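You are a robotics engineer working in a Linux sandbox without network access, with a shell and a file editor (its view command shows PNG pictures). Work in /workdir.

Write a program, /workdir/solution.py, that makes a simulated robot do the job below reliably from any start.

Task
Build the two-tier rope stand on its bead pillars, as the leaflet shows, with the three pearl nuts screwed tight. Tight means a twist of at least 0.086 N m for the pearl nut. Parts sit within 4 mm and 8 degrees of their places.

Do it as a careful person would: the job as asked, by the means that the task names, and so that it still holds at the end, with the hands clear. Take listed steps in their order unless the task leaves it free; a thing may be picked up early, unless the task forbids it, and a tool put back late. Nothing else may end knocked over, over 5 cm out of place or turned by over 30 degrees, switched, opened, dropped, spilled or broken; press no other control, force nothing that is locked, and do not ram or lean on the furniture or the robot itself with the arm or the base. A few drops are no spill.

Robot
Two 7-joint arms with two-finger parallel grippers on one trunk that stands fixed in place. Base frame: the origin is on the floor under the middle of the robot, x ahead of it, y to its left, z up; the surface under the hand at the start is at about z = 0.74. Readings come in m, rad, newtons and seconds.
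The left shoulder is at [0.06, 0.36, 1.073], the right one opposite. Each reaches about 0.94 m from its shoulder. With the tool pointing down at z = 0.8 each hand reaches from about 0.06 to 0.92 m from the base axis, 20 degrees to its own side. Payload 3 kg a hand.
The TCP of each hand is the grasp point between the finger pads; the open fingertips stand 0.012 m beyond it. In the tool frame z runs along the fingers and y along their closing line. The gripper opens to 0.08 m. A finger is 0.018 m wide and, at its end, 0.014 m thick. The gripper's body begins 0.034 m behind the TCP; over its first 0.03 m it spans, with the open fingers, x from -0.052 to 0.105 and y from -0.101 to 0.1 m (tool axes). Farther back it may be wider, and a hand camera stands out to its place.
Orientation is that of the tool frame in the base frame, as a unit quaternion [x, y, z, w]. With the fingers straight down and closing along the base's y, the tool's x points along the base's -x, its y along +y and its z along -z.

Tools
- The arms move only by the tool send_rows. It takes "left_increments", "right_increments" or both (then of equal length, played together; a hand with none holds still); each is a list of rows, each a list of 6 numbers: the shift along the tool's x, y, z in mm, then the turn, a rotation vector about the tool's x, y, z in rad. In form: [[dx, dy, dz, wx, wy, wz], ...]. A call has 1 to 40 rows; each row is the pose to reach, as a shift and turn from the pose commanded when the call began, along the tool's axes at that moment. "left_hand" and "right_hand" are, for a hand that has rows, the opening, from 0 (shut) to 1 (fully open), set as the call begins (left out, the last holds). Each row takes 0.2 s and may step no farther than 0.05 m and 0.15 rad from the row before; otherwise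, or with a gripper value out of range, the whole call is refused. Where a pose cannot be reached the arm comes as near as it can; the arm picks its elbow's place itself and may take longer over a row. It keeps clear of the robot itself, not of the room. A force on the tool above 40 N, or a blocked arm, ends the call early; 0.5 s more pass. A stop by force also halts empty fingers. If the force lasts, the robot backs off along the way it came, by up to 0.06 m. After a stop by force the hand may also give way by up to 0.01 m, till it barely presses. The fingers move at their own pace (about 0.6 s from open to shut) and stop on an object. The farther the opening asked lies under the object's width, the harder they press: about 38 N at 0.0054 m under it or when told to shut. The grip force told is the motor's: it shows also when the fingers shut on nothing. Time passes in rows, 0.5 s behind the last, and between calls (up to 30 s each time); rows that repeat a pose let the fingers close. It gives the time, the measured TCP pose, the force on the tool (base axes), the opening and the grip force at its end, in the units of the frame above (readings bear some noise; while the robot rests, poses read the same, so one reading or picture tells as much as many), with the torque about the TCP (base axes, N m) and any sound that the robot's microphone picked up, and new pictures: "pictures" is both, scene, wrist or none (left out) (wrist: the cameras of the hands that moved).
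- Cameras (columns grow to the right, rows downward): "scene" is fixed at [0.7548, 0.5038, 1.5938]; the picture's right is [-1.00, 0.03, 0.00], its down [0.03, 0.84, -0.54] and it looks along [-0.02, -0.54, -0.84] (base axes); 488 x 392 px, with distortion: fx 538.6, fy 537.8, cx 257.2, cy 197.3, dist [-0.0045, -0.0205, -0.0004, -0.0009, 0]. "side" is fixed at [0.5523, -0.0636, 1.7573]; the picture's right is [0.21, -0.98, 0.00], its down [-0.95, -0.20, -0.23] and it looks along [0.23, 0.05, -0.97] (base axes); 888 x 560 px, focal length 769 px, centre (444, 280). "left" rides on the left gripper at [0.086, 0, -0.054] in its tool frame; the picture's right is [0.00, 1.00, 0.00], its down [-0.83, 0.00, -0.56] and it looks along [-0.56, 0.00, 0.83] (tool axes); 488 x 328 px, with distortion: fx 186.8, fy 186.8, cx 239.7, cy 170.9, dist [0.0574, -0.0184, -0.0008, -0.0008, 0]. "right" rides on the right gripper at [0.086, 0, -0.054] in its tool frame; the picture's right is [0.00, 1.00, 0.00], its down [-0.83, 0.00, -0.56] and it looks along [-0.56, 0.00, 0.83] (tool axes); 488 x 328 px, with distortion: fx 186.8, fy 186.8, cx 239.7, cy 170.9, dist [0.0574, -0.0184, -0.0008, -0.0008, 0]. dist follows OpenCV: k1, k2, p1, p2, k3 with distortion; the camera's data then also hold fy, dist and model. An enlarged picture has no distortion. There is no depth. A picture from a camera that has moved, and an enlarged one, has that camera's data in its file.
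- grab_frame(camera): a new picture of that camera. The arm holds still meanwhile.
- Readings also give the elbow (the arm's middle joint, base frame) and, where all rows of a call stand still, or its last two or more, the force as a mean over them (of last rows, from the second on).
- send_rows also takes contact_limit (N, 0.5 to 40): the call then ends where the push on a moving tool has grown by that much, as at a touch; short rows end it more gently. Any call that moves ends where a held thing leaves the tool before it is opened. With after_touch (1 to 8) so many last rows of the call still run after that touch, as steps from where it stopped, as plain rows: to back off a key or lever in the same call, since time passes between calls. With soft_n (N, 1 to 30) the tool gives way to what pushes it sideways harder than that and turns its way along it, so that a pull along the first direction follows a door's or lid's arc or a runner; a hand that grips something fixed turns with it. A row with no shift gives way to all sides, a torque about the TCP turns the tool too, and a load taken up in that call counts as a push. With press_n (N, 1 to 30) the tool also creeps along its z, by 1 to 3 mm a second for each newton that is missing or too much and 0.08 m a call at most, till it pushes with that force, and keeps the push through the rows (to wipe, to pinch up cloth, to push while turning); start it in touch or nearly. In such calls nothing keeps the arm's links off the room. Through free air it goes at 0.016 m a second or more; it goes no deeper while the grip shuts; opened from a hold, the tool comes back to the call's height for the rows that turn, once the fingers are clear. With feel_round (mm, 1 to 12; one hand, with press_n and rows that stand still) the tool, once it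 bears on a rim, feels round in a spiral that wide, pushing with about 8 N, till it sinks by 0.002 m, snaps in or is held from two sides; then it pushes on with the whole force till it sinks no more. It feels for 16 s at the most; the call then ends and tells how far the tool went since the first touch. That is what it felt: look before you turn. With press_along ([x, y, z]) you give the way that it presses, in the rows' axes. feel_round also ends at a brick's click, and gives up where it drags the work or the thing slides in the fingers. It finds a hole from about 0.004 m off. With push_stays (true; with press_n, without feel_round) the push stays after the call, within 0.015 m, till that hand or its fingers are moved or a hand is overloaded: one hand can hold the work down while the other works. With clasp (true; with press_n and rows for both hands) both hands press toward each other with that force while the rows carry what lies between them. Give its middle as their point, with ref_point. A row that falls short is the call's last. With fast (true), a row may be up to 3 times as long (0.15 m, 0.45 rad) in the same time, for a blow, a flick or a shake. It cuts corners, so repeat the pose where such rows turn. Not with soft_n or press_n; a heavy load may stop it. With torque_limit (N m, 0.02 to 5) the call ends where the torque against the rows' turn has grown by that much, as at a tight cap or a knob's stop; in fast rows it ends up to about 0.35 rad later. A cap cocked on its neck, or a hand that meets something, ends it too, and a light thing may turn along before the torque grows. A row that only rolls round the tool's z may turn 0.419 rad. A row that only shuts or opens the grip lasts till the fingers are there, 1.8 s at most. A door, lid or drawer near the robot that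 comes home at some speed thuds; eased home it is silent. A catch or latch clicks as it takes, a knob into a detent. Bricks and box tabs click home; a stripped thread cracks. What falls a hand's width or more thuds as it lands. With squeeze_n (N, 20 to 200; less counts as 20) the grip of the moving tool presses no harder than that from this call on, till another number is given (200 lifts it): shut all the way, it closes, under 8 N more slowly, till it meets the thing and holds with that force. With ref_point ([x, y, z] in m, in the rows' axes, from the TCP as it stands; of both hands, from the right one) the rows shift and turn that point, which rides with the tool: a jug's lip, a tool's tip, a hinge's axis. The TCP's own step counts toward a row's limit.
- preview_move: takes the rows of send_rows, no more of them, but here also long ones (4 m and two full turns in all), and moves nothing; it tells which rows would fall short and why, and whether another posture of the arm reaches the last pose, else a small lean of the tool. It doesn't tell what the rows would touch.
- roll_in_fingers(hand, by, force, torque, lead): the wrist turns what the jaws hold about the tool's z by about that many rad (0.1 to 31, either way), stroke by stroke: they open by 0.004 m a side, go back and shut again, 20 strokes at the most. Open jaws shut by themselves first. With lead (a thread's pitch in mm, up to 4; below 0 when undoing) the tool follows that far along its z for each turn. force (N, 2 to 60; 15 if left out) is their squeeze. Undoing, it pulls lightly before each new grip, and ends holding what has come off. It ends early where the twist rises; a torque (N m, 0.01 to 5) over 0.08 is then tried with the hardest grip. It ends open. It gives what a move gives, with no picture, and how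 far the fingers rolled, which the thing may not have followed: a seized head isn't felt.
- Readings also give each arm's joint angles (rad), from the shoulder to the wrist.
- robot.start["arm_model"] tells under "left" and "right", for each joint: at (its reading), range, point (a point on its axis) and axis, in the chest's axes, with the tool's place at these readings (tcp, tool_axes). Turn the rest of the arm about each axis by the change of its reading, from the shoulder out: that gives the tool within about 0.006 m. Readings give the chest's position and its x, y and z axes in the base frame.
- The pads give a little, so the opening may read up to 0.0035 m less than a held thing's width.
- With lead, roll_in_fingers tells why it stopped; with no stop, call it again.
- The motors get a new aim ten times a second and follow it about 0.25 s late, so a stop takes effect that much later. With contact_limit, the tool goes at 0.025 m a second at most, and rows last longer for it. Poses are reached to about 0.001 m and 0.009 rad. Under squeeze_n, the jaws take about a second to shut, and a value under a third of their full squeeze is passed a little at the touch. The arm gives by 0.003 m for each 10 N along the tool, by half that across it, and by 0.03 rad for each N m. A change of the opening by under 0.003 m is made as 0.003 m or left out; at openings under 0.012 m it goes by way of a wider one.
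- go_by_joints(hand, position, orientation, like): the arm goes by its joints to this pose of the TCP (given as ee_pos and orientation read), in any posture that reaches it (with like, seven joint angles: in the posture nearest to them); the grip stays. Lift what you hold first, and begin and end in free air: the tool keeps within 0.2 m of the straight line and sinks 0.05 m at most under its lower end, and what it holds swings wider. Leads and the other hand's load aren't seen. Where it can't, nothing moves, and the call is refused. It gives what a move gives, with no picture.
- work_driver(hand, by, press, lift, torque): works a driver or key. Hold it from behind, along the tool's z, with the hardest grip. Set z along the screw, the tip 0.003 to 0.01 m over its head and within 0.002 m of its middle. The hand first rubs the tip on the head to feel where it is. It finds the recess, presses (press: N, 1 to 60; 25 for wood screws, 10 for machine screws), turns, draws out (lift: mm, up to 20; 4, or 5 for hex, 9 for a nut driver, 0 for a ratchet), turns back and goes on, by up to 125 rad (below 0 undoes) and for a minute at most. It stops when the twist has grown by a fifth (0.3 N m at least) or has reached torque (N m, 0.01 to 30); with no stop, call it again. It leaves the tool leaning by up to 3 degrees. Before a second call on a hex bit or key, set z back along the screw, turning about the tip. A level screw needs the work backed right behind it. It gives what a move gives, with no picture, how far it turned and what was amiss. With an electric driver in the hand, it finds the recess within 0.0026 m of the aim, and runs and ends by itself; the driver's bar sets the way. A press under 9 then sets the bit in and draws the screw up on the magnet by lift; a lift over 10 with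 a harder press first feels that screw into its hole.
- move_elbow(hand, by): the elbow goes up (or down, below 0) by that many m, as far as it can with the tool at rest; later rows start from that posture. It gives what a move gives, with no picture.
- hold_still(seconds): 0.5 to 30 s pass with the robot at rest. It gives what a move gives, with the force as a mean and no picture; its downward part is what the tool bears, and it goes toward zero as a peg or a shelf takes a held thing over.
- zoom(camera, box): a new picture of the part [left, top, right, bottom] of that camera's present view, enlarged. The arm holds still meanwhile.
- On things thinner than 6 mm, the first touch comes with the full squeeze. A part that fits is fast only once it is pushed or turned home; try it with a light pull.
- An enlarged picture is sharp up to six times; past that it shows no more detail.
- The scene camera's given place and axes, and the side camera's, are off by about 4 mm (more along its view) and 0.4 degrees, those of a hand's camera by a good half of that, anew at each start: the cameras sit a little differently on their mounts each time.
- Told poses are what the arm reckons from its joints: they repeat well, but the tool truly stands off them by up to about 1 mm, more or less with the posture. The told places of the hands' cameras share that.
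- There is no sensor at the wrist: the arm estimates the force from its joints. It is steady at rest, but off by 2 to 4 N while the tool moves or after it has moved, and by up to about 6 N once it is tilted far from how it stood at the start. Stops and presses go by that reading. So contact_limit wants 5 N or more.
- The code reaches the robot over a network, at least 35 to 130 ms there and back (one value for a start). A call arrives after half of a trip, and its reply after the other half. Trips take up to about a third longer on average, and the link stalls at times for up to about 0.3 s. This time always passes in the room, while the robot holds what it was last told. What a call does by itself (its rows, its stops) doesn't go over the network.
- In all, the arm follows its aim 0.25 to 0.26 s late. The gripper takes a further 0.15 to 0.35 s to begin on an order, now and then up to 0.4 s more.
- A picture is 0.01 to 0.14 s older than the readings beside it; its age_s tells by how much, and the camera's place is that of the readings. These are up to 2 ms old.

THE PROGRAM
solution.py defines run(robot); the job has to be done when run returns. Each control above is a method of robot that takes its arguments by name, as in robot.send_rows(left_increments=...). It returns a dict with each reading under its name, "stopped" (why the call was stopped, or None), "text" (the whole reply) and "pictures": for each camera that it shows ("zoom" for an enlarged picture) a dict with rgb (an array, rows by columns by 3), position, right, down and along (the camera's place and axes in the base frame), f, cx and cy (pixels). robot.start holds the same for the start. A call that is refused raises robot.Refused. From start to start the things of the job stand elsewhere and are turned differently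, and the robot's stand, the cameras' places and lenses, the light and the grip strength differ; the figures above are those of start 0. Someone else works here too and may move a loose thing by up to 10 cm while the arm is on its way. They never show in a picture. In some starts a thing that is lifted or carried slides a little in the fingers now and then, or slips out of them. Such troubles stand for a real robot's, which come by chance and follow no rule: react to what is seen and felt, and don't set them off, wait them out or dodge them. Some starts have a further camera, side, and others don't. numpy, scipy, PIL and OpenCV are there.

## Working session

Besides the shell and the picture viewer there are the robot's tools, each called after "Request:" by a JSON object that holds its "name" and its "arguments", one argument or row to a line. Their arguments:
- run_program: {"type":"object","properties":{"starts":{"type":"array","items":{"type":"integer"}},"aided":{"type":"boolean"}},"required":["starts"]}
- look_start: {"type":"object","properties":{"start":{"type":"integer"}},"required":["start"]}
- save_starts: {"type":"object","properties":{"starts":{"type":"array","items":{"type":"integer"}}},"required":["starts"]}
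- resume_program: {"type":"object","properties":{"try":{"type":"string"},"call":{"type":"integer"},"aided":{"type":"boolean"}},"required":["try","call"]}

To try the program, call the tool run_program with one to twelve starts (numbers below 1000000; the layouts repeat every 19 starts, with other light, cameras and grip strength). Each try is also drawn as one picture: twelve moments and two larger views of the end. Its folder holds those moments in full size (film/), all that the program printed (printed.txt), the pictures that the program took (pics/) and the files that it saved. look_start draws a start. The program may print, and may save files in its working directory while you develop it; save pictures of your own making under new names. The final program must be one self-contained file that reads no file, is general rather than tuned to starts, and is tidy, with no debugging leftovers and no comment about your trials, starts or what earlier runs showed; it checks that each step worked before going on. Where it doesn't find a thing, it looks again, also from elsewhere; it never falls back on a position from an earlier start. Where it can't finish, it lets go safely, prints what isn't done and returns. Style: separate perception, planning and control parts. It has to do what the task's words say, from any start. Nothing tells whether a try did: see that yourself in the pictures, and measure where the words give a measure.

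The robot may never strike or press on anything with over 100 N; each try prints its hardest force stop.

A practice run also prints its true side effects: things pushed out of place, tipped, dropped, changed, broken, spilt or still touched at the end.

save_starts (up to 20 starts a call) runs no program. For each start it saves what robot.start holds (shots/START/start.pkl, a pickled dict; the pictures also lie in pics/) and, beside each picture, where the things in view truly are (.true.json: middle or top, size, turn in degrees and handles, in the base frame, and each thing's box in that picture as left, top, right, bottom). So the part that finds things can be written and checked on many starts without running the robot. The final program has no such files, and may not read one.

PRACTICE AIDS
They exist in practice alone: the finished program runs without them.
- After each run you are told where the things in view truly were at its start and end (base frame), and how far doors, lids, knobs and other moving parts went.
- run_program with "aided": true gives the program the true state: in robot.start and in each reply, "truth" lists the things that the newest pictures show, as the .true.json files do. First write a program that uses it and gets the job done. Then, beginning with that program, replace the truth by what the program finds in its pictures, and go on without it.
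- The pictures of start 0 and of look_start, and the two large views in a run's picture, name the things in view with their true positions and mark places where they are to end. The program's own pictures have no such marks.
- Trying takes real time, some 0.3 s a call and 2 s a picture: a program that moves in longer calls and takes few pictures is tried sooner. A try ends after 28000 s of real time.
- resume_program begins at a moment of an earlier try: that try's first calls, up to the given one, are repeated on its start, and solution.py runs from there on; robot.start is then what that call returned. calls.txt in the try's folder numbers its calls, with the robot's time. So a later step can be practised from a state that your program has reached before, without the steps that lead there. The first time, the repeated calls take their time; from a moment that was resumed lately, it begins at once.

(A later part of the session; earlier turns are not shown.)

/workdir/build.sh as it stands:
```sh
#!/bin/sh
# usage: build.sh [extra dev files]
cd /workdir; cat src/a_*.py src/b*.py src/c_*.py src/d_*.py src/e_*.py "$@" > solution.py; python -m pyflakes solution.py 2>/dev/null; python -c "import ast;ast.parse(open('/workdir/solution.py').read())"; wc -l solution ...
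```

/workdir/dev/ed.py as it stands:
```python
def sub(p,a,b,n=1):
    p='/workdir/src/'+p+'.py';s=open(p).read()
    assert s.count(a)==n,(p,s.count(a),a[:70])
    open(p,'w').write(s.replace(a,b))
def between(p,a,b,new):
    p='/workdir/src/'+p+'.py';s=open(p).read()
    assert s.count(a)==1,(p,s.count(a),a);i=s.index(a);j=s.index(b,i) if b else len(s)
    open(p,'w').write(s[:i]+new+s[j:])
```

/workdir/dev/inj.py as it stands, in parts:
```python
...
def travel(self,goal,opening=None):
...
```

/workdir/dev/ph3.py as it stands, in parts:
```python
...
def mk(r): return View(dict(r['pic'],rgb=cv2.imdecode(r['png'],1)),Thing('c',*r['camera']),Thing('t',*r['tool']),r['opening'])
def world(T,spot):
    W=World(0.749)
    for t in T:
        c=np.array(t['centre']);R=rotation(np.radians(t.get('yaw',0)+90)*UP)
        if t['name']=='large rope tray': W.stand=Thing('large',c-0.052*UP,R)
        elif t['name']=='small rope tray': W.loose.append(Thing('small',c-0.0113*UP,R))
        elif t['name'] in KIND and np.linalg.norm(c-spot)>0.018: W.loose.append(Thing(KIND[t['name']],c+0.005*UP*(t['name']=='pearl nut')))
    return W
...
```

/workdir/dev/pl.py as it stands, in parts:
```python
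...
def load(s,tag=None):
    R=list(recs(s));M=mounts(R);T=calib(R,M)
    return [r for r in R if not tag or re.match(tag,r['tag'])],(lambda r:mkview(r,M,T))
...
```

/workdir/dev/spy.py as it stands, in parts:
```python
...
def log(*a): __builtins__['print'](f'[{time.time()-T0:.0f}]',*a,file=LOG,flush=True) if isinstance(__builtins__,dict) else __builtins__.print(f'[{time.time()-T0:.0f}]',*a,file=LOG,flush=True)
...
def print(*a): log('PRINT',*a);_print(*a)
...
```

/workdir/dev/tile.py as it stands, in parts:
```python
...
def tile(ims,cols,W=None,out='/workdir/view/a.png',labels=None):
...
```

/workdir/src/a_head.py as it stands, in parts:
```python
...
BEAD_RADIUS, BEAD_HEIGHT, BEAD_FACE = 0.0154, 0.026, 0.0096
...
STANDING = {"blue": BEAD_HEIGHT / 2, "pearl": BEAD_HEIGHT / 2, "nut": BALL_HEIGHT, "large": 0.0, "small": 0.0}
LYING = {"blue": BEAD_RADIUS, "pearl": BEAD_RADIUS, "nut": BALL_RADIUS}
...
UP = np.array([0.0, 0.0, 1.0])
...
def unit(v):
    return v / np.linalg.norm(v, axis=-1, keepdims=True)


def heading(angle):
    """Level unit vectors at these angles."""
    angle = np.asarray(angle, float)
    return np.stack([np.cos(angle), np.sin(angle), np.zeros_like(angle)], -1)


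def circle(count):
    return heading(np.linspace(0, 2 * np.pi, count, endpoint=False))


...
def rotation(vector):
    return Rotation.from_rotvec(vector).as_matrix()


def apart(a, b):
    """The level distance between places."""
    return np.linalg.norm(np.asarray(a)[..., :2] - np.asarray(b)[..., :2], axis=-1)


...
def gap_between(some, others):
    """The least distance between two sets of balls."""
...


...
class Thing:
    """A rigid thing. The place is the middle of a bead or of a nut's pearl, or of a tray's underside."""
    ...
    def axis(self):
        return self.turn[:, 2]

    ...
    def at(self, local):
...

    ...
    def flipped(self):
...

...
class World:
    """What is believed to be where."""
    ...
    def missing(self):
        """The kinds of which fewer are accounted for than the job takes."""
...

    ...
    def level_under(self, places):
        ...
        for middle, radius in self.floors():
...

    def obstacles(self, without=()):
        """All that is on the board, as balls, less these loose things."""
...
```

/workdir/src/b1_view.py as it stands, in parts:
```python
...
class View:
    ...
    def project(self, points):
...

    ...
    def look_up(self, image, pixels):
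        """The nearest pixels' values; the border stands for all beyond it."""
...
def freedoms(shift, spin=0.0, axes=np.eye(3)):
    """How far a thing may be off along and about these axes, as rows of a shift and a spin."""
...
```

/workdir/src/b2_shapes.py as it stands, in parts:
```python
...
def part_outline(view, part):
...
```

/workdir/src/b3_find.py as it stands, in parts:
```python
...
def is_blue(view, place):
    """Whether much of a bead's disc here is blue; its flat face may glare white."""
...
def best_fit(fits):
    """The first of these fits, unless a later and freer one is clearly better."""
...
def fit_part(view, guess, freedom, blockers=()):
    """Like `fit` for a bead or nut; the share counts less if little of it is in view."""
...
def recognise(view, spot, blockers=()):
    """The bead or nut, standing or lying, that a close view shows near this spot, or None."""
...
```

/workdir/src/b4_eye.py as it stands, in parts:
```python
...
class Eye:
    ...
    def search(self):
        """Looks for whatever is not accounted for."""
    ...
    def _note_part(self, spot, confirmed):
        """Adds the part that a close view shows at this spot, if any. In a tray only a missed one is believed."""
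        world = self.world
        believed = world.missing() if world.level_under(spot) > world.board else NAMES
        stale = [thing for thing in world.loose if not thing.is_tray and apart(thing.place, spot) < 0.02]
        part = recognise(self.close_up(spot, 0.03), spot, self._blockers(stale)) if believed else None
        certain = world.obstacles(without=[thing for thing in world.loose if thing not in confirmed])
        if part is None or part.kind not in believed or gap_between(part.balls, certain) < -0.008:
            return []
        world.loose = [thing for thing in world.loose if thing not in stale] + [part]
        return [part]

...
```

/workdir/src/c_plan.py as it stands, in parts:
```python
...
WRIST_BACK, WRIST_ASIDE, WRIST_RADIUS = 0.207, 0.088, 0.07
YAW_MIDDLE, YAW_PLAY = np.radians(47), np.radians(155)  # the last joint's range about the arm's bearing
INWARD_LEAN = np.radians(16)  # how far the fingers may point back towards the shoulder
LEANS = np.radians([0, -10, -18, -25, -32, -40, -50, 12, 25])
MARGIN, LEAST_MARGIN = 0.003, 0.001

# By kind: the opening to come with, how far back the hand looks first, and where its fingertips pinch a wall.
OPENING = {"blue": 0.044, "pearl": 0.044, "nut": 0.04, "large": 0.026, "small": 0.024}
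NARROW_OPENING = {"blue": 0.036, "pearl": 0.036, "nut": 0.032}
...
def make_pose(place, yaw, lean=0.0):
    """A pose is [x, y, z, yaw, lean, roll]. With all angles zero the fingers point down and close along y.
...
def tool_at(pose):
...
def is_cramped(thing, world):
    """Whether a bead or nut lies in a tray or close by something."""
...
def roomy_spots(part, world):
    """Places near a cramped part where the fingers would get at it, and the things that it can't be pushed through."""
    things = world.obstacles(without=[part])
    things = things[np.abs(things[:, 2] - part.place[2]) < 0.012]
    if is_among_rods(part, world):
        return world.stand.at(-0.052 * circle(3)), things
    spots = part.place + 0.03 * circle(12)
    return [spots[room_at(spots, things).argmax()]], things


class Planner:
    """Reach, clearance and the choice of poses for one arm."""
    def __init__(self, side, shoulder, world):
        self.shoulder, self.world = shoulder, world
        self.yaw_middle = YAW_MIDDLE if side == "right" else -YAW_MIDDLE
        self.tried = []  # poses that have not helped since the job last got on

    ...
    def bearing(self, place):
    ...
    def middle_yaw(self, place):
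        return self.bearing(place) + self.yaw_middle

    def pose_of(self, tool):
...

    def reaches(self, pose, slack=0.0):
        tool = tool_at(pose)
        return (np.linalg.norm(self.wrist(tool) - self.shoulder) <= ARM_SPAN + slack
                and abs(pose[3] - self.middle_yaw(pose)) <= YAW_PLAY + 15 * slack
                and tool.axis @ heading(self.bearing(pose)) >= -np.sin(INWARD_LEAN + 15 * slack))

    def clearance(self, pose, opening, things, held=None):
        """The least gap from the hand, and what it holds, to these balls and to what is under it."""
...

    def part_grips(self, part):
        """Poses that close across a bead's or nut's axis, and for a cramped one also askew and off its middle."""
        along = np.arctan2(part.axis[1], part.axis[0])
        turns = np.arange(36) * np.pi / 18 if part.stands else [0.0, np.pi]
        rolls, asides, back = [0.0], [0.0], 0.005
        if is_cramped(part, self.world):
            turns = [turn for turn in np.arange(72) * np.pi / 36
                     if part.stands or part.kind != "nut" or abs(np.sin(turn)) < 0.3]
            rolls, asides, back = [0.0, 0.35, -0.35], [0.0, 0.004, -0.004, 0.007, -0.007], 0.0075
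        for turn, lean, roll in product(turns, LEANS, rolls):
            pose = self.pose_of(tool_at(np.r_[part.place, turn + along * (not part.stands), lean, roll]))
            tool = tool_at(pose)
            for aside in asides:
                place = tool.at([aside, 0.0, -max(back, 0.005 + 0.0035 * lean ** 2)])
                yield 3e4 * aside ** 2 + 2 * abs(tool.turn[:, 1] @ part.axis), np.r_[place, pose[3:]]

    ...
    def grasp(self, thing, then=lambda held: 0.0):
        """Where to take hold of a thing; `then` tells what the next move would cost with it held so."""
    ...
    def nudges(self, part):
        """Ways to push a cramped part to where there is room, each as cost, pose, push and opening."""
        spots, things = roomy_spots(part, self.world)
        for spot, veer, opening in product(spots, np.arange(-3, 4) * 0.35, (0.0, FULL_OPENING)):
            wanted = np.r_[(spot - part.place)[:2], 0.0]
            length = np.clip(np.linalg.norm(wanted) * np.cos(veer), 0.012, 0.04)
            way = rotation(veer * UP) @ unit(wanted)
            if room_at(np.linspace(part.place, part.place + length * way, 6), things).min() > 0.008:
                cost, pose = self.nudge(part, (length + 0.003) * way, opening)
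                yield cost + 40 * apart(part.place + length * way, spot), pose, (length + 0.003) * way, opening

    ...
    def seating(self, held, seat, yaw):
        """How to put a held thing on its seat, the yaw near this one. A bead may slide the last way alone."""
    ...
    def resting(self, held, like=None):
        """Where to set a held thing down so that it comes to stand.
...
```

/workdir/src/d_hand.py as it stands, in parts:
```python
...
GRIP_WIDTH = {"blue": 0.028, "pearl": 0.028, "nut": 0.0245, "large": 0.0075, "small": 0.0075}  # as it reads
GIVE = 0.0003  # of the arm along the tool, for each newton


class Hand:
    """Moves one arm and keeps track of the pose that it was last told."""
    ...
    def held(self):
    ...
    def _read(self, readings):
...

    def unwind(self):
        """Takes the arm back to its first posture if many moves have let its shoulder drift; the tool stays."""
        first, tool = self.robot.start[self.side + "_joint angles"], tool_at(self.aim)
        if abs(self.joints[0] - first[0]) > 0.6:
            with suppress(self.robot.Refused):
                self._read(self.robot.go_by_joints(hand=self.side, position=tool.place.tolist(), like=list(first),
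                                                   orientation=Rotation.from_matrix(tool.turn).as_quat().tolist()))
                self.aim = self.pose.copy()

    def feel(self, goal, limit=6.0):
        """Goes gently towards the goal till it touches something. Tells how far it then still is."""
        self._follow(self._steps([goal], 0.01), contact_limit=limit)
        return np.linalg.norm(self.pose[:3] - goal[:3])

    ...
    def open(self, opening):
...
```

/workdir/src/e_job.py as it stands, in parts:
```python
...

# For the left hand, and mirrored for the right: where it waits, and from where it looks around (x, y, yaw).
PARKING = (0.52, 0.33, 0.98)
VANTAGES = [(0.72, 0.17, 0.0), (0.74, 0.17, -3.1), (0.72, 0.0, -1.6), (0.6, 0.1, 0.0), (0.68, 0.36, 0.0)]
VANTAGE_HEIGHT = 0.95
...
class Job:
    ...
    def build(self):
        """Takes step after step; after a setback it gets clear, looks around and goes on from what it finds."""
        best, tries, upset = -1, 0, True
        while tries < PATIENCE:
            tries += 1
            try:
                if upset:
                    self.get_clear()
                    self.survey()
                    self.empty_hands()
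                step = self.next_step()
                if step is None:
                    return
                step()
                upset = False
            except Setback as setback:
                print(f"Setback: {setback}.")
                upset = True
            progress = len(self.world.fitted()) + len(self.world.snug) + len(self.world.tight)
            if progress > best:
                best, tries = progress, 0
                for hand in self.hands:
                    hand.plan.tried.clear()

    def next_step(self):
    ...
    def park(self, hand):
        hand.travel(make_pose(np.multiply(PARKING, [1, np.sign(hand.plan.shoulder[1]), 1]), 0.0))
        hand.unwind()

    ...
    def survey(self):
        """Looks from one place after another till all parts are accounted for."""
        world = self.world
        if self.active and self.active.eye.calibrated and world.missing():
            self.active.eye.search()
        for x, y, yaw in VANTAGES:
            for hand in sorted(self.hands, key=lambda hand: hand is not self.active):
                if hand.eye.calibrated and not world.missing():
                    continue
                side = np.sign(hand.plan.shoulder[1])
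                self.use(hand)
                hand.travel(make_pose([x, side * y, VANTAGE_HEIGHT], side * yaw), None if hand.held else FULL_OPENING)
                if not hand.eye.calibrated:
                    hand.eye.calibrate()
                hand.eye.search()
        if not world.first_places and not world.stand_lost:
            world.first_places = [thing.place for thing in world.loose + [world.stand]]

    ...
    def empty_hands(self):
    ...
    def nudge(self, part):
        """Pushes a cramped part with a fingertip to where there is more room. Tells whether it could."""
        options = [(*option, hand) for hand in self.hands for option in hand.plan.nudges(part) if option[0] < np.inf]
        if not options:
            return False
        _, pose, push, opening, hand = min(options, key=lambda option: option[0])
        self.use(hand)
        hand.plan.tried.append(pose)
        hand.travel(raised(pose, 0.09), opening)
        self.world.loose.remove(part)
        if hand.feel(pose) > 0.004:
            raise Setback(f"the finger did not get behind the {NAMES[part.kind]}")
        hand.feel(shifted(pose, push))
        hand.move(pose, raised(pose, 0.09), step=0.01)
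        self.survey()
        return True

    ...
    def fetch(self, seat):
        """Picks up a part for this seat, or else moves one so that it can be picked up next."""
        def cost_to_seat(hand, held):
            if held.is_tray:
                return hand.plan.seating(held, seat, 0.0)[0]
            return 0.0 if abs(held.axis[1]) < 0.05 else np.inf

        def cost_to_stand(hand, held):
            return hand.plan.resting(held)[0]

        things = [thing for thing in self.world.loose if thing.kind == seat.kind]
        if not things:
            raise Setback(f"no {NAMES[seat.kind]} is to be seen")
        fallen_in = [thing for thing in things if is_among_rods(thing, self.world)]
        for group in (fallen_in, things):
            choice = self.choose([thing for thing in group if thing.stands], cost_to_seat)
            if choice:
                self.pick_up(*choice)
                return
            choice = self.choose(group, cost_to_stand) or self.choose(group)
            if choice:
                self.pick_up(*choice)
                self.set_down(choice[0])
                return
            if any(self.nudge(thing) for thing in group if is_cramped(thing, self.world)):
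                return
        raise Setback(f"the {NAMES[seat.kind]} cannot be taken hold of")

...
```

```bash
cd /workdir; for d in runs/020_* runs/024_*; do grep -B3 -A14 "slipped out" $d/log.txt | grep -E "left the tool|recognise|slipped|> .*(pick_up|put_on)" | cut -c1-190 | sed "s/^/${d: -3} /"; done
```

```text
101 [218]    122 139.5 l [0.7138, 0.1306, 0.8887] w 0.0174 0.3 f [1.1, -1.3, 0.1] tz -0.11 q [0.3, 0.6, 0.1, 1.6, -0.1, 0.9, 0.0] {} heard: thud|stopped in row 7 (left hand): the held thing left
101 [218] PRINT Setback: the pearl bead slipped out of the fingers.
101 [225]     ~ 130 recognise [0.7114 0.1675 0.7644] pearl [0.7108 0.1688 0.7621] tilt 0 ERR [-1.2 -0.2  0.1] tilt 0/0
101 [226] > 130 pick_up left pearl [0.7108 0.1688 0.7621] tilt 0 [ 0.7108  0.1688  0.7671 20.      0.      0.    ]
101 [232]     ~ 135 recognise [0.8511 0.2429 0.7644] pearl [0.8485 0.242  0.7618] tilt 0 ERR [-0.5  0.  -0.2] tilt 0/0
107 [472]    263 312.6 r [0.6703, -0.3506, 0.9] w 0.0 24.8 f [-1.1, 1.5, -1.0] tz -0.03 q [-0.0, 0.4, 0.0, 2.0, -0.0, 0.8, 0.0] {} stopped in row 4 (right hand): the held thing left the tool; th
107 [472] PRINT Setback: the nut slipped out of the fingers.
107 [481]     ~ 268 recognise [ 0.7241 -0.0747  0.7642] None None
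107 [488]     ~ 274 recognise [ 0.676  -0.3085  0.7642] nut [ 0.6764 -0.3107  0.761 ] tilt 87 ERR [ 0.3 -1.7 -1.3] tilt 87/87
107 [488] > 274 pick_up right nut [ 0.6706 -0.2018  0.7705] tilt 0 [ 0.6706 -0.2018  0.7755 30.      0.      0.    ]
108 [275]    160 180.6 l [0.6976, -0.0245, 0.8754] w 0.0175 0.1 f [0.3, 2.5, -0.9] tz -0.03 q [0.6, 0.7, -0.0, 1.5, -0.1, 0.7, 0.5] {} heard: thud|stopped in row 12 (left hand): the held thing l
108 [275] PRINT Setback: the pearl bead slipped out of the fingers.
108 [282]     ~ 166 recognise [0.7416 0.0196 0.7643] pearl [0.7279 0.0179 0.768 ] tilt 0 ERR [ 2.9  0.9 -4. ] tilt 0/0
110 [208]    91 95.6 l [0.6731, 0.0101, 0.8202] w 0.018 0.2 f [-1.8, 3.2, -0.1] tz -0.04 q [0.4, 0.8, 0.1, 1.5, -0.1, 0.8, 0.4] {'contact_limit': 6.0} stopped in row 6 (left hand): the held thin
110 [208] PRINT Setback: the blue bead slipped out of the fingers.
110 [219]     ~ 98 recognise [ 0.7668 -0.0546  0.775 ] None None
110 [220]     ~ 99 recognise [ 0.6895 -0.2081  0.7622] nut [ 0.6854 -0.2025  0.7711] tilt 0 ERR [ 0.4 -2.5 -0.9] tilt 0/0
110 [220] > 99 put_on 0
110 [221] > 99 pick_up left blue [0.7247 0.1094 0.7631] tilt 0 [  0.7247   0.1094   0.7681 -60.      -0.       0.    ]
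117 [1498]    459 565.7 r [0.6628, -0.0616, 0.9184] w 0.0 16.3 f [1.7, -1.7, -0.5] tz -0.14 q [0.4, 0.5, 0.0, 1.7, -0.0, 0.9, -0.2] {} stopped in row 10 (right hand): the held thing left the too
117 [1498] PRINT Setback: the nut slipped out of the fingers.
117 [1509]     ~ 469 recognise [ 0.612  -0.1912  0.764 ] nut [ 0.6137 -0.1906  0.7607] tilt 89 ERR [ 0.5 -0.4 -1.4] tilt 89/87
117 [1509] > 469 put_on 2
117 [1512] > 469 pick_up right nut [ 0.6137 -0.1906  0.7607] tilt 89 [ 0.6137 -0.1906  0.7657 34.     -0.      0.    ]
117 [1610]    517 650.1 r [0.7018, -0.1536, 0.9187] w 0.0 15.3 f [1.0, -2.0, 0.5] tz -0.02 q [0.2, 0.5, 0.1, 1.7, -0.1, 0.9, 0.0] {} heard: thud|stopped in row 10 (right hand): the held thing le
117 [1610] PRINT Setback: the nut slipped out of the fingers.
117 [1615]     ~ 523 recognise [ 0.6951 -0.1547  0.764 ] nut [ 0.6953 -0.1526  0.7619] tilt 87 ERR [ 0.4  0.9 -0.3] tilt 87/87
117 [1615] > 523 put_on 2
117 [1616] > 523 pick_up right nut [ 0.6953 -0.1526  0.7619] tilt 87 [  0.6958  -0.1536   0.767  115.      12.       0.    ]
117 [1624]     ~ 528 recognise [0.5814 0.0041 0.764 ] None None
117 [1625]     ~ 529 recognise [ 0.7599 -0.0036  0.774 ] None None
118 [404]    180 201.2 l [0.7604, 0.1103, 0.821] w 0.0029 0.1 f [1.8, 0.0, 0.9] tz -0.22 q [0.3, 0.9, 0.1, 1.3, -0.1, 0.9, 0.2] {} stopped in row 3 (left hand): the held thing left the tool; the
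118 [404] PRINT Setback: the blue bead slipped out of the fingers.
118 [414]     ~ 187 recognise [0.7859 0.1587 0.7648] blue [0.7849 0.1584 0.7635] tilt 0 ERR [-0.1 -0.6  1.5] tilt 0/0
118 [414] > 187 put_on 2
118 [414] > 187 pick_up left blue [0.7849 0.1584 0.7635] tilt 0 [  0.7849   0.1584   0.7685 -50.      -0.       0.    ]
118 [422]     ~ 192 recognise [ 0.7403 -0.0108  0.7749] None None
```

```bash
cd /workdir; cat dev/ph3.py | head -50; cat dev/ed.py
```

```text
import sys,pickle,re
for f in ['src/a_head.py','src/b1_view.py','src/b2_shapes.py','src/b3_find.py']: exec(compile(open(f).read(),f,'exec'))
KIND={'pillar bead':'blue','pillar pearl':'pearl','pearl nut':'nut'}
def mk(r): return View(dict(r['pic'],rgb=cv2.imdecode(r['png'],1)),Thing('c',*r['camera']),Thing('t',*r['tool']),r['opening'])
def world(T,spot):
    W=World(0.749)
    for t in T:
        c=np.array(t['centre']);R=rotation(np.radians(t.get('yaw',0)+90)*UP)
        if t['name']=='large rope tray': W.stand=Thing('large',c-0.052*UP,R)
        elif t['name']=='small rope tray': W.loose.append(Thing('small',c-0.0113*UP,R))
        elif t['name'] in KIND and np.linalg.norm(c-spot)>0.018: W.loose.append(Thing(KIND[t['name']],c+0.005*UP*(t['name']=='pearl nut')))
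    return W
res=[]
for d,r,(spot,e,txt) in pickle.load(open('/tmp/ph.pkl','rb')):
    v=mk(r);W=world(r['truth'],spot);B=W.obstacles()
    p=recognise(v,spot,B)
    if p is None:
        if e is not None and e<8: print('lost',d,r['n'],e)
        continue
    e=min([np.linalg.norm(np.array(t['centre'])-p.place) for t in r['truth'] if t['name'] in KIND] or [9])
    full=part_outline(v,p);o=full.visible(B);sh=o.match(o.pixels,1.4).mean()
    res.append((e>0.01,sh,len(o.points)/len(full.points),1000*(p.ground-W.level_under(p.place)),p.kind,round(np.degrees(p.tilt)),d[5:],r['n']))
for lab in (0,1):
    R=[x for x in res if x[0]==lab];A=np.array([x[1:4] for x in R]);print(lab,len(R));print(np.percentile(A,[0,5,25,50,75,95,100],axis=0).T.round(3))
for x in sorted([x for x in res if not x[0]],key=lambda x:x[1]*x[2])[:10]+[x for x in res if x[0]]: print([round(float(y),2) if not isinstance(y,str) else y for y in x])
def sub(p,a,b,n=1):
    p='/workdir/src/'+p+'.py';s=open(p).read()
    assert s.count(a)==n,(p,s.count(a),a[:70])
    open(p,'w').write(s.replace(a,b))
def between(p,a,b,new):
    p='/workdir/src/'+p+'.py';s=open(p).read()
    assert s.count(a)==1,(p,s.count(a),a);i=s.index(a);j=s.index(b,i) if b else len(s)
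    open(p,'w').write(s[:i]+new+s[j:])
```

```bash
cd /workdir; cat > dev/flip.py <<'EOF'
import sys,pickle,re,glob
exec(open('dev/ph3.py').read().split('res=[]')[0])
sys.path.insert(0,'dev');from tile import tile
def recs(d):
    f=open(d+'/rec.pkl','rb')
    while True:
        try: yield pickle.load(f)
        except EOFError: return
try: D=pickle.load(open('/tmp/flip.pkl','rb'))
except Exception:
    D=[]
    for d in sorted(glob.glob('runs/02[04-9]_*')):
        want={}
        for l in open(d+'/log.txt'):
            m=re.search(r'~ (\d+) recognise \[([^\]]*)\] nut .*tilt \d+/(8\d|180)$',l.strip())
            if m: want[int(m.group(1))]=np.array(m.group(2).split(),float)
        if want: D+=[(d,r,want[r['n']]) for r in recs(d) if r['n'] in want and r['pic'].get('dist') is None]
    pickle.dump(D,open('/tmp/flip.pkl','wb'))
ims=[]
for d,r,spot in D:
    v=mk(r);W=world(r['truth'],spot);p=recognise(v,spot,W.obstacles())
    im=np.ascontiguousarray(v.rgb[...,::-1].astype(np.uint8))
    if p is not None:
        t=min([t for t in r['truth'] if t['name']=='pearl nut'],key=lambda t:np.linalg.norm(t['centre']-p.place))
        e=np.linalg.norm(p.at(-0.005*UP)-t['centre'])*1000
        def b(c): return np.median(v.look_up(v.blueness,v.project(c+0.005*circle(12)@v.camera.turn.T)))
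        print(d[-3:],r['n'],p.kind,round(np.degrees(p.tilt)),t['tilt'],'err',round(e,1),'pearl-collar blueness',round(b(p.at(0.004*UP))-b(p.at(-0.016*UP)),2))
        for q in part_outline(v,p).pixels: cv2.circle(im,tuple(int(x) for x in q),1,(0,0,255),-1)
    ims.append(im)
tile(ims,6,300)
EOF
python3 dev/flip.py
```

```text
107 274 nut 87 87 err 2.1 pearl-collar blueness 0.69
117 469 nut 89 87 err 1.6 pearl-collar blueness 0.4
117 487 nut 88 87 err 1.8 pearl-collar blueness 0.78
117 523 nut 87 87 err 1.0 pearl-collar blueness 0.73
117 542 nut 89 87 err 2.5 pearl-collar blueness 0.79
124 385 nut 134 87 err 2.7 pearl-collar blueness 0.01
124 428 nut 88 88 err 1.4 pearl-collar blueness 0.09
124 430 nut 87 87 err 1.8 pearl-collar blueness 0.67
124 452 nut 85 87 err 0.5 pearl-collar blueness 0.51
124 506 nut 86 87 err 1.7 pearl-collar blueness 0.29
134 362 nut 86 87 err 7.9 pearl-collar blueness -0.34
134 404 nut 85 87 err 1.5 pearl-collar blueness 0.63
134 425 nut 65 87 err 3.3 pearl-collar blueness -0.08
134 443 nut 87 87 err 1.8 pearl-collar blueness 0.7
134 509 nut 86 87 err 1.6 pearl-collar blueness 0.59
135 398 nut 85 87 err 1.6 pearl-collar blueness 0.57
136 370 pearl 88 87 err 21.7 pearl-collar blueness -0.63
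136 391 nut 0 180 err 13.6 pearl-collar blueness -0.08
136 422 nut 0 180 err 5.7 pearl-collar blueness 0.0
136 450 nut 0 180 err 9.6 pearl-collar blueness 0.24
136 465 nut 71 180 err 9.8 pearl-collar blueness 0.1
136 484 nut 52 180 err 10.2 pearl-collar blueness 0.02
136 516 nut 85 87 err 2.0 pearl-collar blueness 0.71
```

View /workdir/view/a.png

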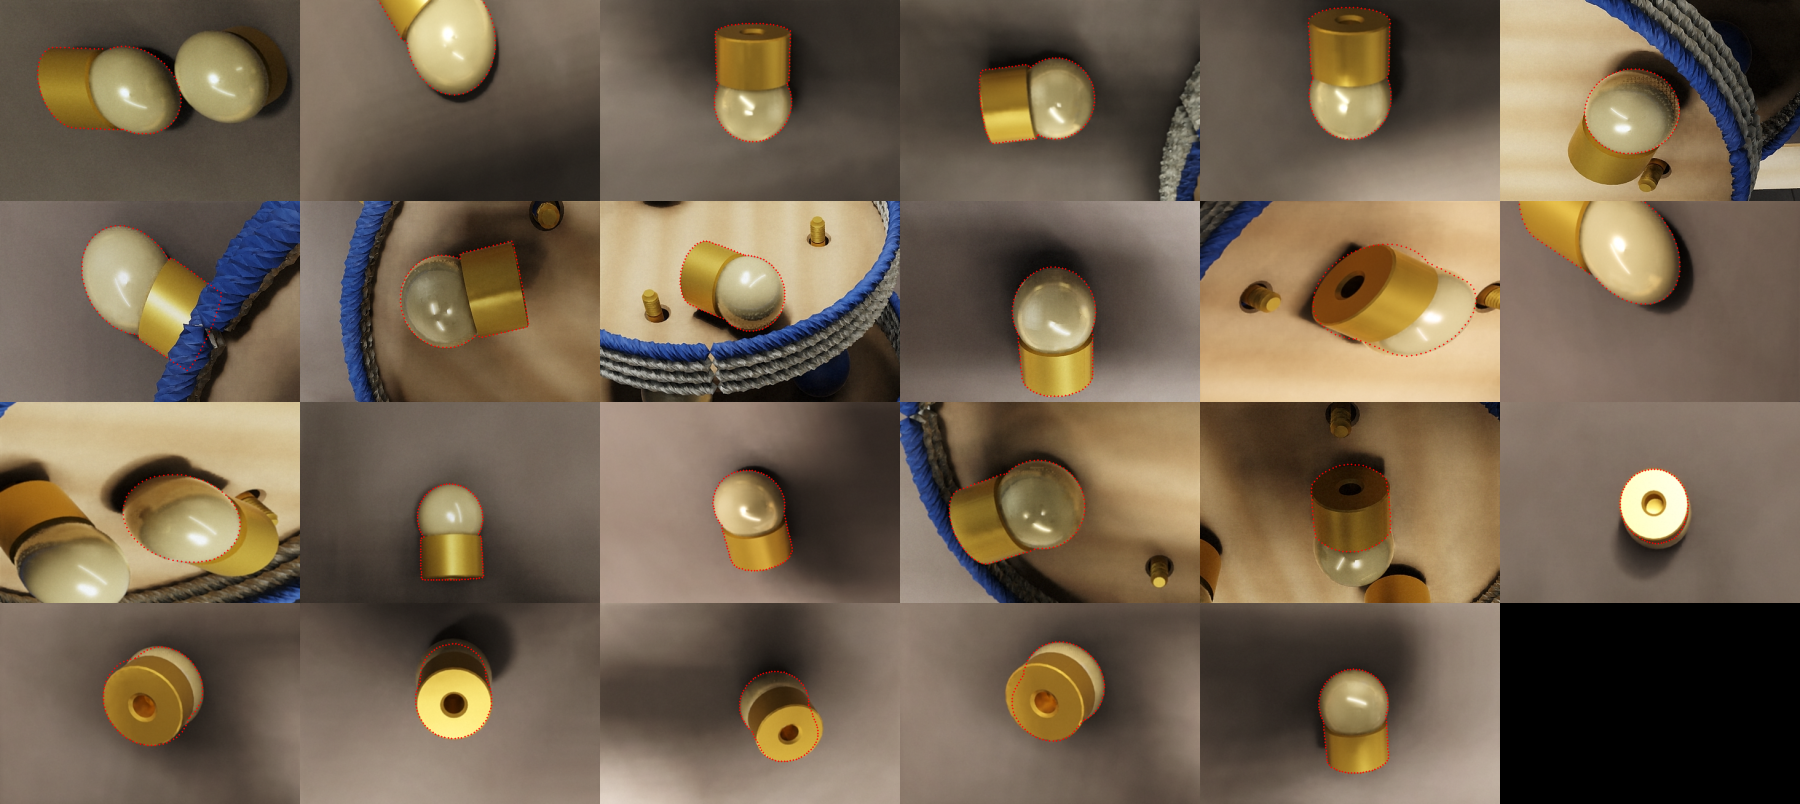

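```bash
cd /workdir; ls -la /tmp/ph.pkl; python3 - <<'EOF'
import sys;sys.path.insert(0,'dev')
from ed import *
between('b3_find','def recognise(','def blue_rings','''def lying_guesses(kind, spot):
    """The ways in which a part may lie at a round spot, which of a nut may be its pearl or its collar."""
    ways, offsets = (circle(12), (0.0, 0.018)) if kind == "nut" else (circle(12)[:6], (0.0,))
    for way, offset in product(ways, offsets):
        yield Thing(kind, spot + offset * way, np.c_[-UP, np.cross(UP, way), way])


def recognise(view, spot, blockers=()):
    """The bead or nut, standing or lying, that a close view shows near this spot, or None."""
    sight = unit(spot - view.camera.place)
    kinds = ["blue"] if is_blue(view, spot) else ["pearl", "nut"]

    def fitted(guess):
        spin = 0.0 if guess.stands else (0.25, 0.04 if guess.kind == "nut" else 0.25, 0.0)
        return fit_part(view, guess, np.r_[freedoms(0.0025, spin, guess.turn), [np.r_[0.008 * sight, 0, 0, 0]]], blockers)

    def best_of(guesses):
        return max(map(fitted, guesses), key=lambda found: found[1])

    found = best_of(Thing(kind, spot + sight / sight[2] * (STANDING[kind] - BEAD_RADIUS)) for kind in kinds)
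    if found[1] < 0.75:
        found = best_fit([found, best_of(guess for kind in kinds for guess in lying_guesses(kind, spot))])
    part, share = found
    if part.kind != "nut" and part.axis[2] < 0:
        part = part.flipped()
    return part if share > 0.56 else None


''')
EOF
python3 -c "
import numpy as np
UP=np.array([0,0,1.]);w=np.array([1.,0,0]);print(np.linalg.det(np.c_[-UP,np.cross(UP,w),w]))"; time python3 dev/flip.py
```

```text
-rw-r--r-- 1 agent agent 68301986 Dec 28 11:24 /tmp/ph.pkl
1.0
107 274 nut 88 87 err 2.7 pearl-collar blueness 0.69
117 469 nut 90 87 err 1.6 pearl-collar blueness 0.4
117 487 nut 89 87 err 2.0 pearl-collar blueness 0.78
117 523 nut 88 87 err 0.9 pearl-collar blueness 0.72
117 542 nut 89 87 err 2.5 pearl-collar blueness 0.79
124 385 nut 86 87 err 1.2 pearl-collar blueness -0.04
124 428 nut 89 88 err 1.4 pearl-collar blueness 0.09
124 430 nut 88 87 err 1.8 pearl-collar blueness 0.69
124 452 nut 87 87 err 1.7 pearl-collar blueness 0.54
124 506 nut 87 87 err 2.0 pearl-collar blueness 0.28
134 362 pearl 86 87 err 24.1 pearl-collar blueness -1.05
134 404 nut 87 87 err 2.2 pearl-collar blueness 0.62
134 425 nut 87 87 err 1.5 pearl-collar blueness -0.36
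134 443 nut 88 87 err 2.2 pearl-collar blueness 0.7
134 509 nut 88 87 err 2.4 pearl-collar blueness 0.59
135 398 nut 87 87 err 1.3 pearl-collar blueness 0.56
136 370 nut 88 87 err 1.7 pearl-collar blueness 0.67
136 391 nut 0 180 err 13.6 pearl-collar blueness -0.08
136 422 nut 0 180 err 5.7 pearl-collar blueness 0.0
136 450 nut 0 180 err 9.6 pearl-collar blueness 0.24
136 465 nut 90 180 err 3.6 pearl-collar blueness -0.12
136 484 nut 0 180 err 5.4 pearl-collar blueness -0.01
136 516 nut 88 87 err 2.5 pearl-collar blueness 0.72
real	0m28.107s
user	0m31.659s
sys	0m0.140s
```

View /workdir/view/a.png

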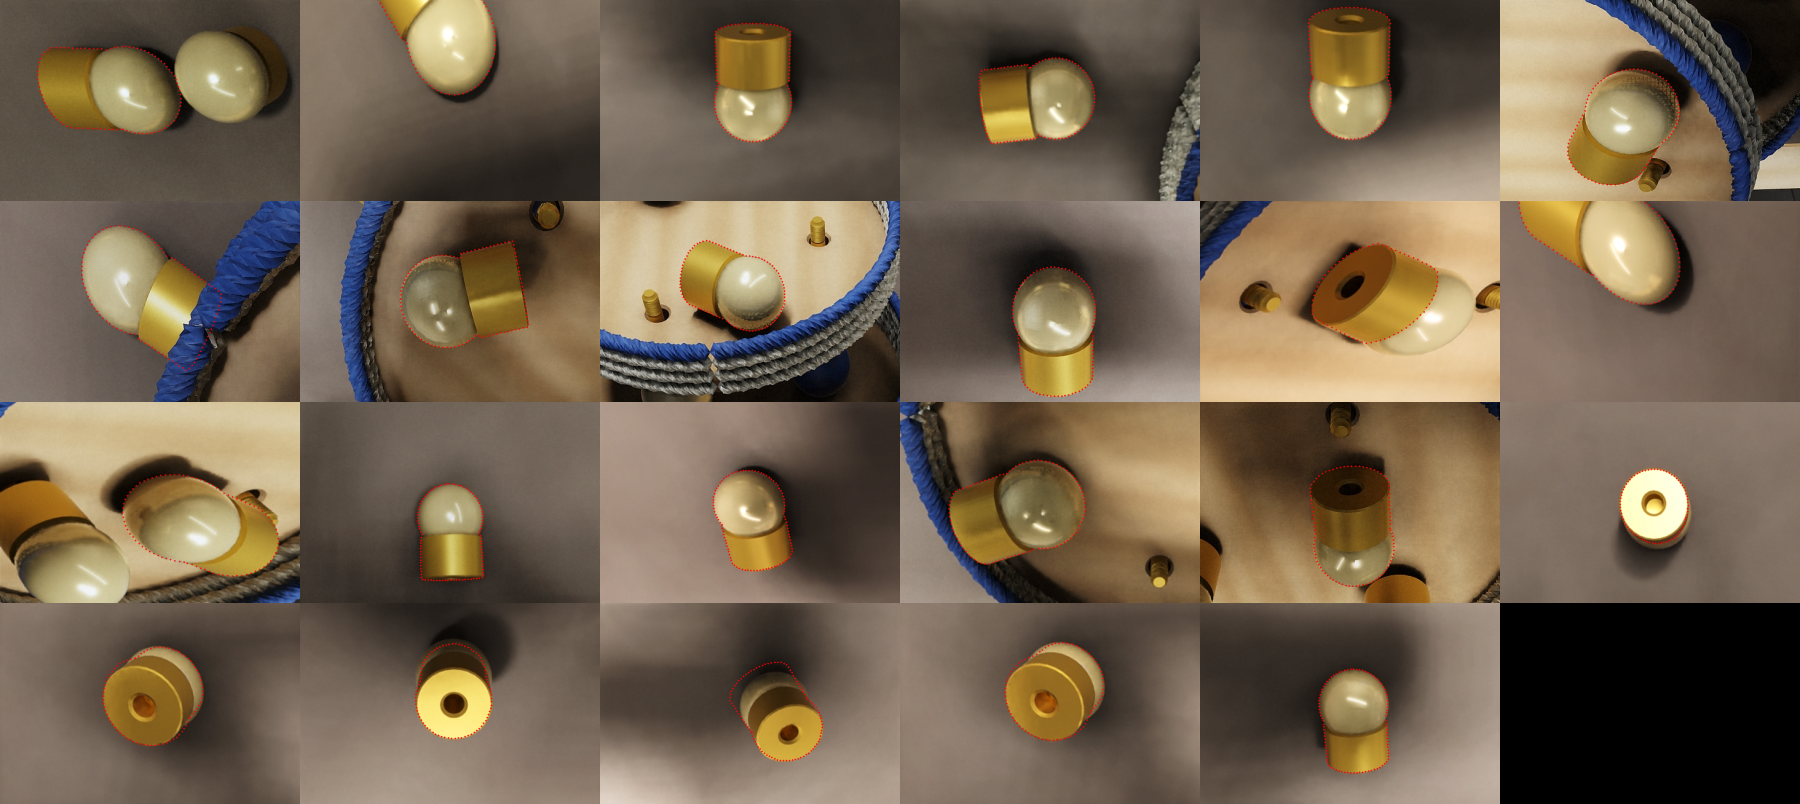

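```bash
cd /workdir; python3 - <<'EOF'
import sys;sys.path.insert(0,'dev')
from ed import *
sub('b3_find','''        return fit_part(view, guess, np.r_[freedoms(0.0025, spin, guess.turn), [np.r_[0.008 * sight, 0, 0, 0]]], blockers)
''','''        return fit_part(view, guess, np.r_[freedoms(0.0025, spin, guess.turn), [slide]], blockers)
''')
sub('b3_find','''    kinds = ["blue"] if is_blue(view, spot) else ["pearl", "nut"]
''','''    slide = np.r_[0.008 * sight, 0, 0, 0]
    kinds = ["blue"] if is_blue(view, spot) else ["pearl", "nut"]
''')
# keep away from the waiting hand
sub('c_plan','''MARGIN, LEAST_MARGIN = 0.003, 0.001
''','''MARGIN, LEAST_MARGIN = 0.003, 0.001
PARKING = np.array([0.46, 0.33, 0.98])  # where the left hand waits while the right one works, and mirrored
HANDS_APART = 0.23
''')
sub('c_plan','''        self.yaw_middle = YAW_MIDDLE if side == "right" else -YAW_MIDDLE
''','''        self.mirror = np.array([1, 1 if side == "left" else -1, 1])
        self.parking = PARKING * self.mirror
''')
sub('c_plan','''        return self.bearing(place) + self.yaw_middle
''','''        return self.bearing(place) - YAW_MIDDLE * self.mirror[1]
''')
sub('c_plan','''                and tool.axis @ heading(self.bearing(pose)) >= -np.sin(INWARD_LEAN + 15 * slack))
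''','''                and tool.axis @ heading(self.bearing(pose)) >= -np.sin(INWARD_LEAN + 15 * slack)
                and apart(tool.at([[0, 0, 0], [0, 0, -WRIST_BACK]]), other_hand).min() >= HANDS_APART - 2 * slack)
''')
sub('c_plan','''    def reaches(self, pose, slack=0.0):
        tool = tool_at(pose)
''','''    def reaches(self, pose, slack=0.0):
        tool, other_hand = tool_at(pose), self.parking * [1, -1, 1]
''')
between('c_plan','    def part_grips(','        for turn, lean, roll in product','''    def part_grips(self, part):
        """Poses that close on a bead or nut, best across its axis; on a cramped one also tilted and off its middle."""
        along = np.arctan2(part.axis[1], part.axis[0])
        count, rolls, asides, back = 36, [0.0], [0.0], 0.005
        if is_cramped(part, self.world):
            count, rolls, asides, back = 72, [0.0, 0.35, -0.35], [0.0, 0.004, -0.004, 0.007, -0.007], 0.0075
        turns = [turn for turn in np.arange(count) * 2 * np.pi / count
                 if part.stands or part.kind != "nut" or abs(np.sin(turn)) < 0.3]
''')
sub('c_plan','"""Places near a cramped part where','"""Places near a part where')
sub('c_plan','"""Ways to push a cramped part to','"""Ways to push a part to')
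sub('e_job','''# For the left hand, and mirrored for the right: where it waits, and from where it looks around (x, y, yaw).
PARKING = (0.52, 0.33, 0.98)
''','''# From where the left hand looks around (x, y, yaw), and mirrored the right one.
''')
sub('e_job','''        hand.travel(make_pose(np.multiply(PARKING, [1, np.sign(hand.plan.shoulder[1]), 1]), 0.0))
''','''        hand.travel(make_pose(hand.plan.parking, 0.0))
''')
sub('e_job','''side = np.sign(hand.plan.shoulder[1])''','''side = hand.plan.mirror[1]''')
sub('e_job','''                    self.empty_hands()
                step = self.next_step()
''','''                    tries += 2 * bool(self.world.missing())  # a search in vain counts thrice
                    self.empty_hands()
                step = self.next_step()
''')
sub('e_job','''        def cost_to_seat(hand, held):
            if held.is_tray:
                return hand.plan.seating(held, seat, 0.0)[0]
            return 0.0 if abs(held.axis[1]) < 0.05 else np.inf

        def cost_to_stand(hand, held):
            return hand.plan.resting(held)[0]
''','''        def is_askew(held):
            return not held.is_tray and abs(held.axis[1]) > 0.05

        def cost_to_seat(hand, held):
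            return np.inf if is_askew(held) else hand.plan.seating(held, seat, 0.0)[0] if held.is_tray else 0.0

        def cost_to_stand(hand, held):
            return np.inf if is_askew(held) else hand.plan.resting(held)[0]
''')
sub('e_job','''for thing in group if is_cramped(thing, self.world)):''','''for thing in group if not thing.is_tray):''')
sub('e_job','"""Pushes a cramped part with','"""Pushes a bead or nut with')
between('d_hand','    def unwind(','    def feel(','''    def unwind(self):
        """Takes the twist out of the arm that many moves leave, lest the elbow swing wide. The tool stays."""
        tool = tool_at(self.aim)
        if abs(self.joints[0]) > 0.45:
            with suppress(self.robot.Refused):
                self._read(self.robot.go_by_joints(hand=self.side, position=tool.place.tolist(), like=PLAIN_POSTURE,
                                                   orientation=Rotation.from_matrix(tool.turn).as_quat().tolist()))
                self.aim = self.pose.copy()

''')
sub('d_hand','''GIVE = 0.0003  # of the arm along the tool, for each newton
''','''GIVE = 0.0003  # of the arm along the tool, for each newton
PLAIN_POSTURE = [0.0, -0.3, 0.0, 2.6, 0.0, 0.8, 0.0]  # joint angles with the elbow straight over the shoulder
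''')
EOF
sed -i 's/^for lab in (0,1):/for lab in {x[0] for x in res}:/' dev/ph3.py; time python3 dev/ph3.py 2>&1 | tail -30; cat dev/cov2.py
```

```text
lost runs/020_start108 166 5.021951811795888
False 169
[[ 0.642  0.686  0.766  0.83   0.86   0.897  0.917]
 [ 0.317  0.887  1.     1.     1.     1.     1.   ]
 [-2.36  -2.047 -0.289  0.37   0.805  1.487  2.153]]
True 1
[[0.607 0.607 0.607 0.607 0.607 0.607 0.607]
 [0.551 0.551 0.551 0.551 0.551 0.551 0.551]
 [9.457 9.457 9.457 9.457 9.457 9.457 9.457]]
[0.0, 0.77, 0.32, 0.12, 'blue', 0.0, '020_start111', 49.0]
[0.0, 0.78, 0.5, 0.91, 'blue', 0.0, '024_start118', 192.0]
[0.0, 0.68, 0.61, 1.47, 'blue', 0.0, '020_start103', 41.0]
[0.0, 0.85, 0.53, -1.47, 'nut', 90.0, '024_start117', 469.0]
[0.0, 0.64, 0.72, 0.69, 'blue', 0.0, '020_start102', 40.0]
[0.0, 0.68, 0.73, 0.79, 'blue', 0.0, '020_start112', 53.0]
[0.0, 0.67, 0.78, 0.63, 'blue', 0.0, '020_start111', 55.0]
[0.0, 0.74, 0.75, 0.4, 'blue', 0.0, '020_start110', 58.0]
[0.0, 0.66, 0.88, -0.22, 'blue', 0.0, '024_start115', 112.0]
[0.0, 0.64, 1.0, 0.74, 'pearl', 0.0, '020_start108', 38.0]
[1.0, 0.61, 0.55, 9.46, 'nut', 85.0, '020_start111', 56.0]
import sys,time
for f in ['src/a_head.py','src/b1_view.py','src/b2_shapes.py','src/b3_find.py','src/b4_eye.py','src/c_plan.py']: exec(compile(open(f).read(),f,'exec'))
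SH={'left':np.array([0.06,0.36,1.073]),'right':np.array([0.06,-0.36,1.073])}
g=np.arange(-0.066,0.0701,0.012)
lv=eval(sys.argv[1]);mode=sys.argv[2]
rng=np.random.default_rng(0)
W=World(0.749,Thing('large',np.array([0.695,-0.025,0.749])),False);W.beads_on=lv
P=[Planner(s,SH[s],W) for s in SH]
T=[]
for x in g[::-1]:
    row=''
    for y in g[::-1]:
        W.loose=[];ob=W.obstacles();ob=ob[ob[:,2]>0.758]
        if mode=='stand': b=Thing('pearl',W.stand.at([x,y,0.023]))
        else: b=Thing('pearl',W.stand.at([x,y,0.0254]),rotation(np.pi/2*heading(rng.uniform(0,7))))
        if np.hypot(x,y)>0.0705 or gap_between(balls(b.place,BEAD_RADIUS),ob)<-0.001: row+='  ';continue
        W.loose=[b];t=time.time()
        c=min(p.grasp(b)[0] for p in P)
        if c<np.inf: row+=' .' if c<3 else ' o'
        else:
            o=[o for p in P for o in p.nudges(b) if o[0]<np.inf]
            row+=' n' if o else ' #'
        T.append(time.time()-t)
    print(row,flush=True)
print(lv,mode,'time mean %.1f max %.1f'%(np.mean(T),np.max(T)))
real	3m46.842s
user	4m4.035s
sys	0m0.958s
```

```bash
cd /workdir; python3 - <<'EOF'
import sys;sys.path.insert(0,'dev')
from ed import *
sub('b4_eye','''        certain = world.obstacles(without=[thing for thing in world.loose if thing not in confirmed])
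        if part is None or part.kind not in believed or gap_between(part.balls, certain) < -0.008:
            return []
''','''        if part is None or part.kind not in believed:
            return []
        certain = world.obstacles(without=[thing for thing in world.loose if thing not in confirmed])
        if gap_between(part.balls, certain) < -0.008 or part.ground > world.level_under(spot) + 0.007:
            return []  # it would be inside something, or afloat
''')
EOF
cat > dev/t10.py <<'EOF'
import sys,time
for f in ['src/a_head.py','src/b1_view.py','src/b2_shapes.py','src/b3_find.py','src/b4_eye.py','src/c_plan.py']: exec(compile(open(f).read(),f,'exec'))
SH={'left':np.array([0.06,0.36,1.073]),'right':np.array([0.06,-0.36,1.073])}
rng=np.random.default_rng(0)
# coverage of the board for lying parts
kind=sys.argv[1];top=kind=='nut'
W=World(0.749,Thing('large',np.array([0.695,-0.025,0.749])),False);W.beads_on=[3,3,3] if top else [2,3,3];W.top_on=top
P=[Planner(s,SH[s],W) for s in SH]
others=[Thing('nut',np.array([0.685,y,0.772])) for y in (-0.2,-0.275,-0.35)][top:]+([] if top else [Thing('small',np.array([0.82,-0.265,0.749]))])
W.first_places=[t.place for t in others]+[np.array([x,y,0.76]) for x in (0.725,0.795,0.865) for y in (0.11,0.18,0.25)]+[np.array([0.8,-0.05,0.75])]
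for x in np.arange(0.96,0.57,-0.035):
    row=''
    for y in np.arange(0.4,-0.45,-0.045):
        W.loose=list(others);b=Thing(kind,np.array([x,y,0.749+LYING[kind]]),rotation(np.pi/2*heading(rng.uniform(0,7))))
        if gap_between(b.balls,W.obstacles())<0 : row+='  ';continue
        W.loose.append(b)
        c=min(p.grasp(b)[0] for p in P)
        if c<np.inf: row+=' .' if c<3 else ' o'
        else: row+=' n' if any(o[0]<np.inf for p in P for o in p.nudges(b)) else ' #'
    print(f'{x:.2f}',row,flush=True)
EOF
(timeout 560 python3 dev/t10.py blue > /tmp/a.txt 2>&1 &  timeout 560 python3 dev/t10.py nut > /tmp/b.txt 2>&1; wait); cat /tmp/a.txt; echo; cat /tmp/b.txt
```

```text
0.96  # # # # # # # # # # # # # # # # # # #
0.92  o o o . . n # # # # # # # n . o o o o
0.89  . . . . . . o o # # # o . .       . .
0.85  . . . . . . . . n # n . .         . .
0.82  . . . . . . . . o n . . .         . .
0.78  . . . . . . . . .     . .         . .
0.75  . . . . . . . .         . .       . .
0.71  . . . . . . . .         . . . . . . .
0.68  . . . . . . . .         .   .   .   .
0.64  . . . . . . . .         . . . . . . .
0.61  . . . . . . . .       . . . . . . . .
0.57  . . . . . . . . . . . . . . . . . . .

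0.96  # # # # # # # # # # # # # # # # # # #
0.92  n n n . . n # # # # # # # n . n n n n
0.89  n . . . . n n n # # # # . . n n . . n
0.85  . . . . . . . n n # # n n . n . . . .
0.82  . . . . . . . n n # # n n . . . . . .
0.78  . . . . . . . . n     o . . . . . . .
0.75  . . . . . . . .         . n . . . . .
0.71  . . . . . . .             . . n . . .
0.68  . . . . . . . .         . . .   .   .
0.64  . . . . . . . .         o . . . . . .
0.61  . . . . . . . n .     n . . . . . . .
0.57  . . . . . . . . . n . n . . . . . . .
```

```bash
cd /workdir; cat > dev/unw.py <<'EOF'

# ---- dev only: force the unwinding once per hand ----
_unw=Hand.unwind;UNW=set()
def _unwind(self):
    q=list(self.joints)
    if self.side not in UNW: UNW.add(self.side);self.joints=[1.0]+q[1:]
    _unw(self);log('UNWIND',self.side,np.round(q,2),np.round(self.joints,2),np.round(self.aim,3))
Hand.unwind=_unwind
EOF
sed -i "s/^PDROP=.*/PDROP={'blue':0.2,'pearl':0.3,'small':0.4,'nut':0.6};FR={'blue':(0.4,1),'pearl':(0.4,1),'small':(0.1,1),'nut':(0.4,1)}/" dev/inj.py; ./build.sh; python3 dev/lint.py; ./build.sh dev/spy.py dev/inj.py dev/unw.py; rm -rf old/src_027; cp -r src old/src_027
```

```text
1862 solution.py
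unused top {'run'}
unused local grasp {'held'}
1953 solution.py
```

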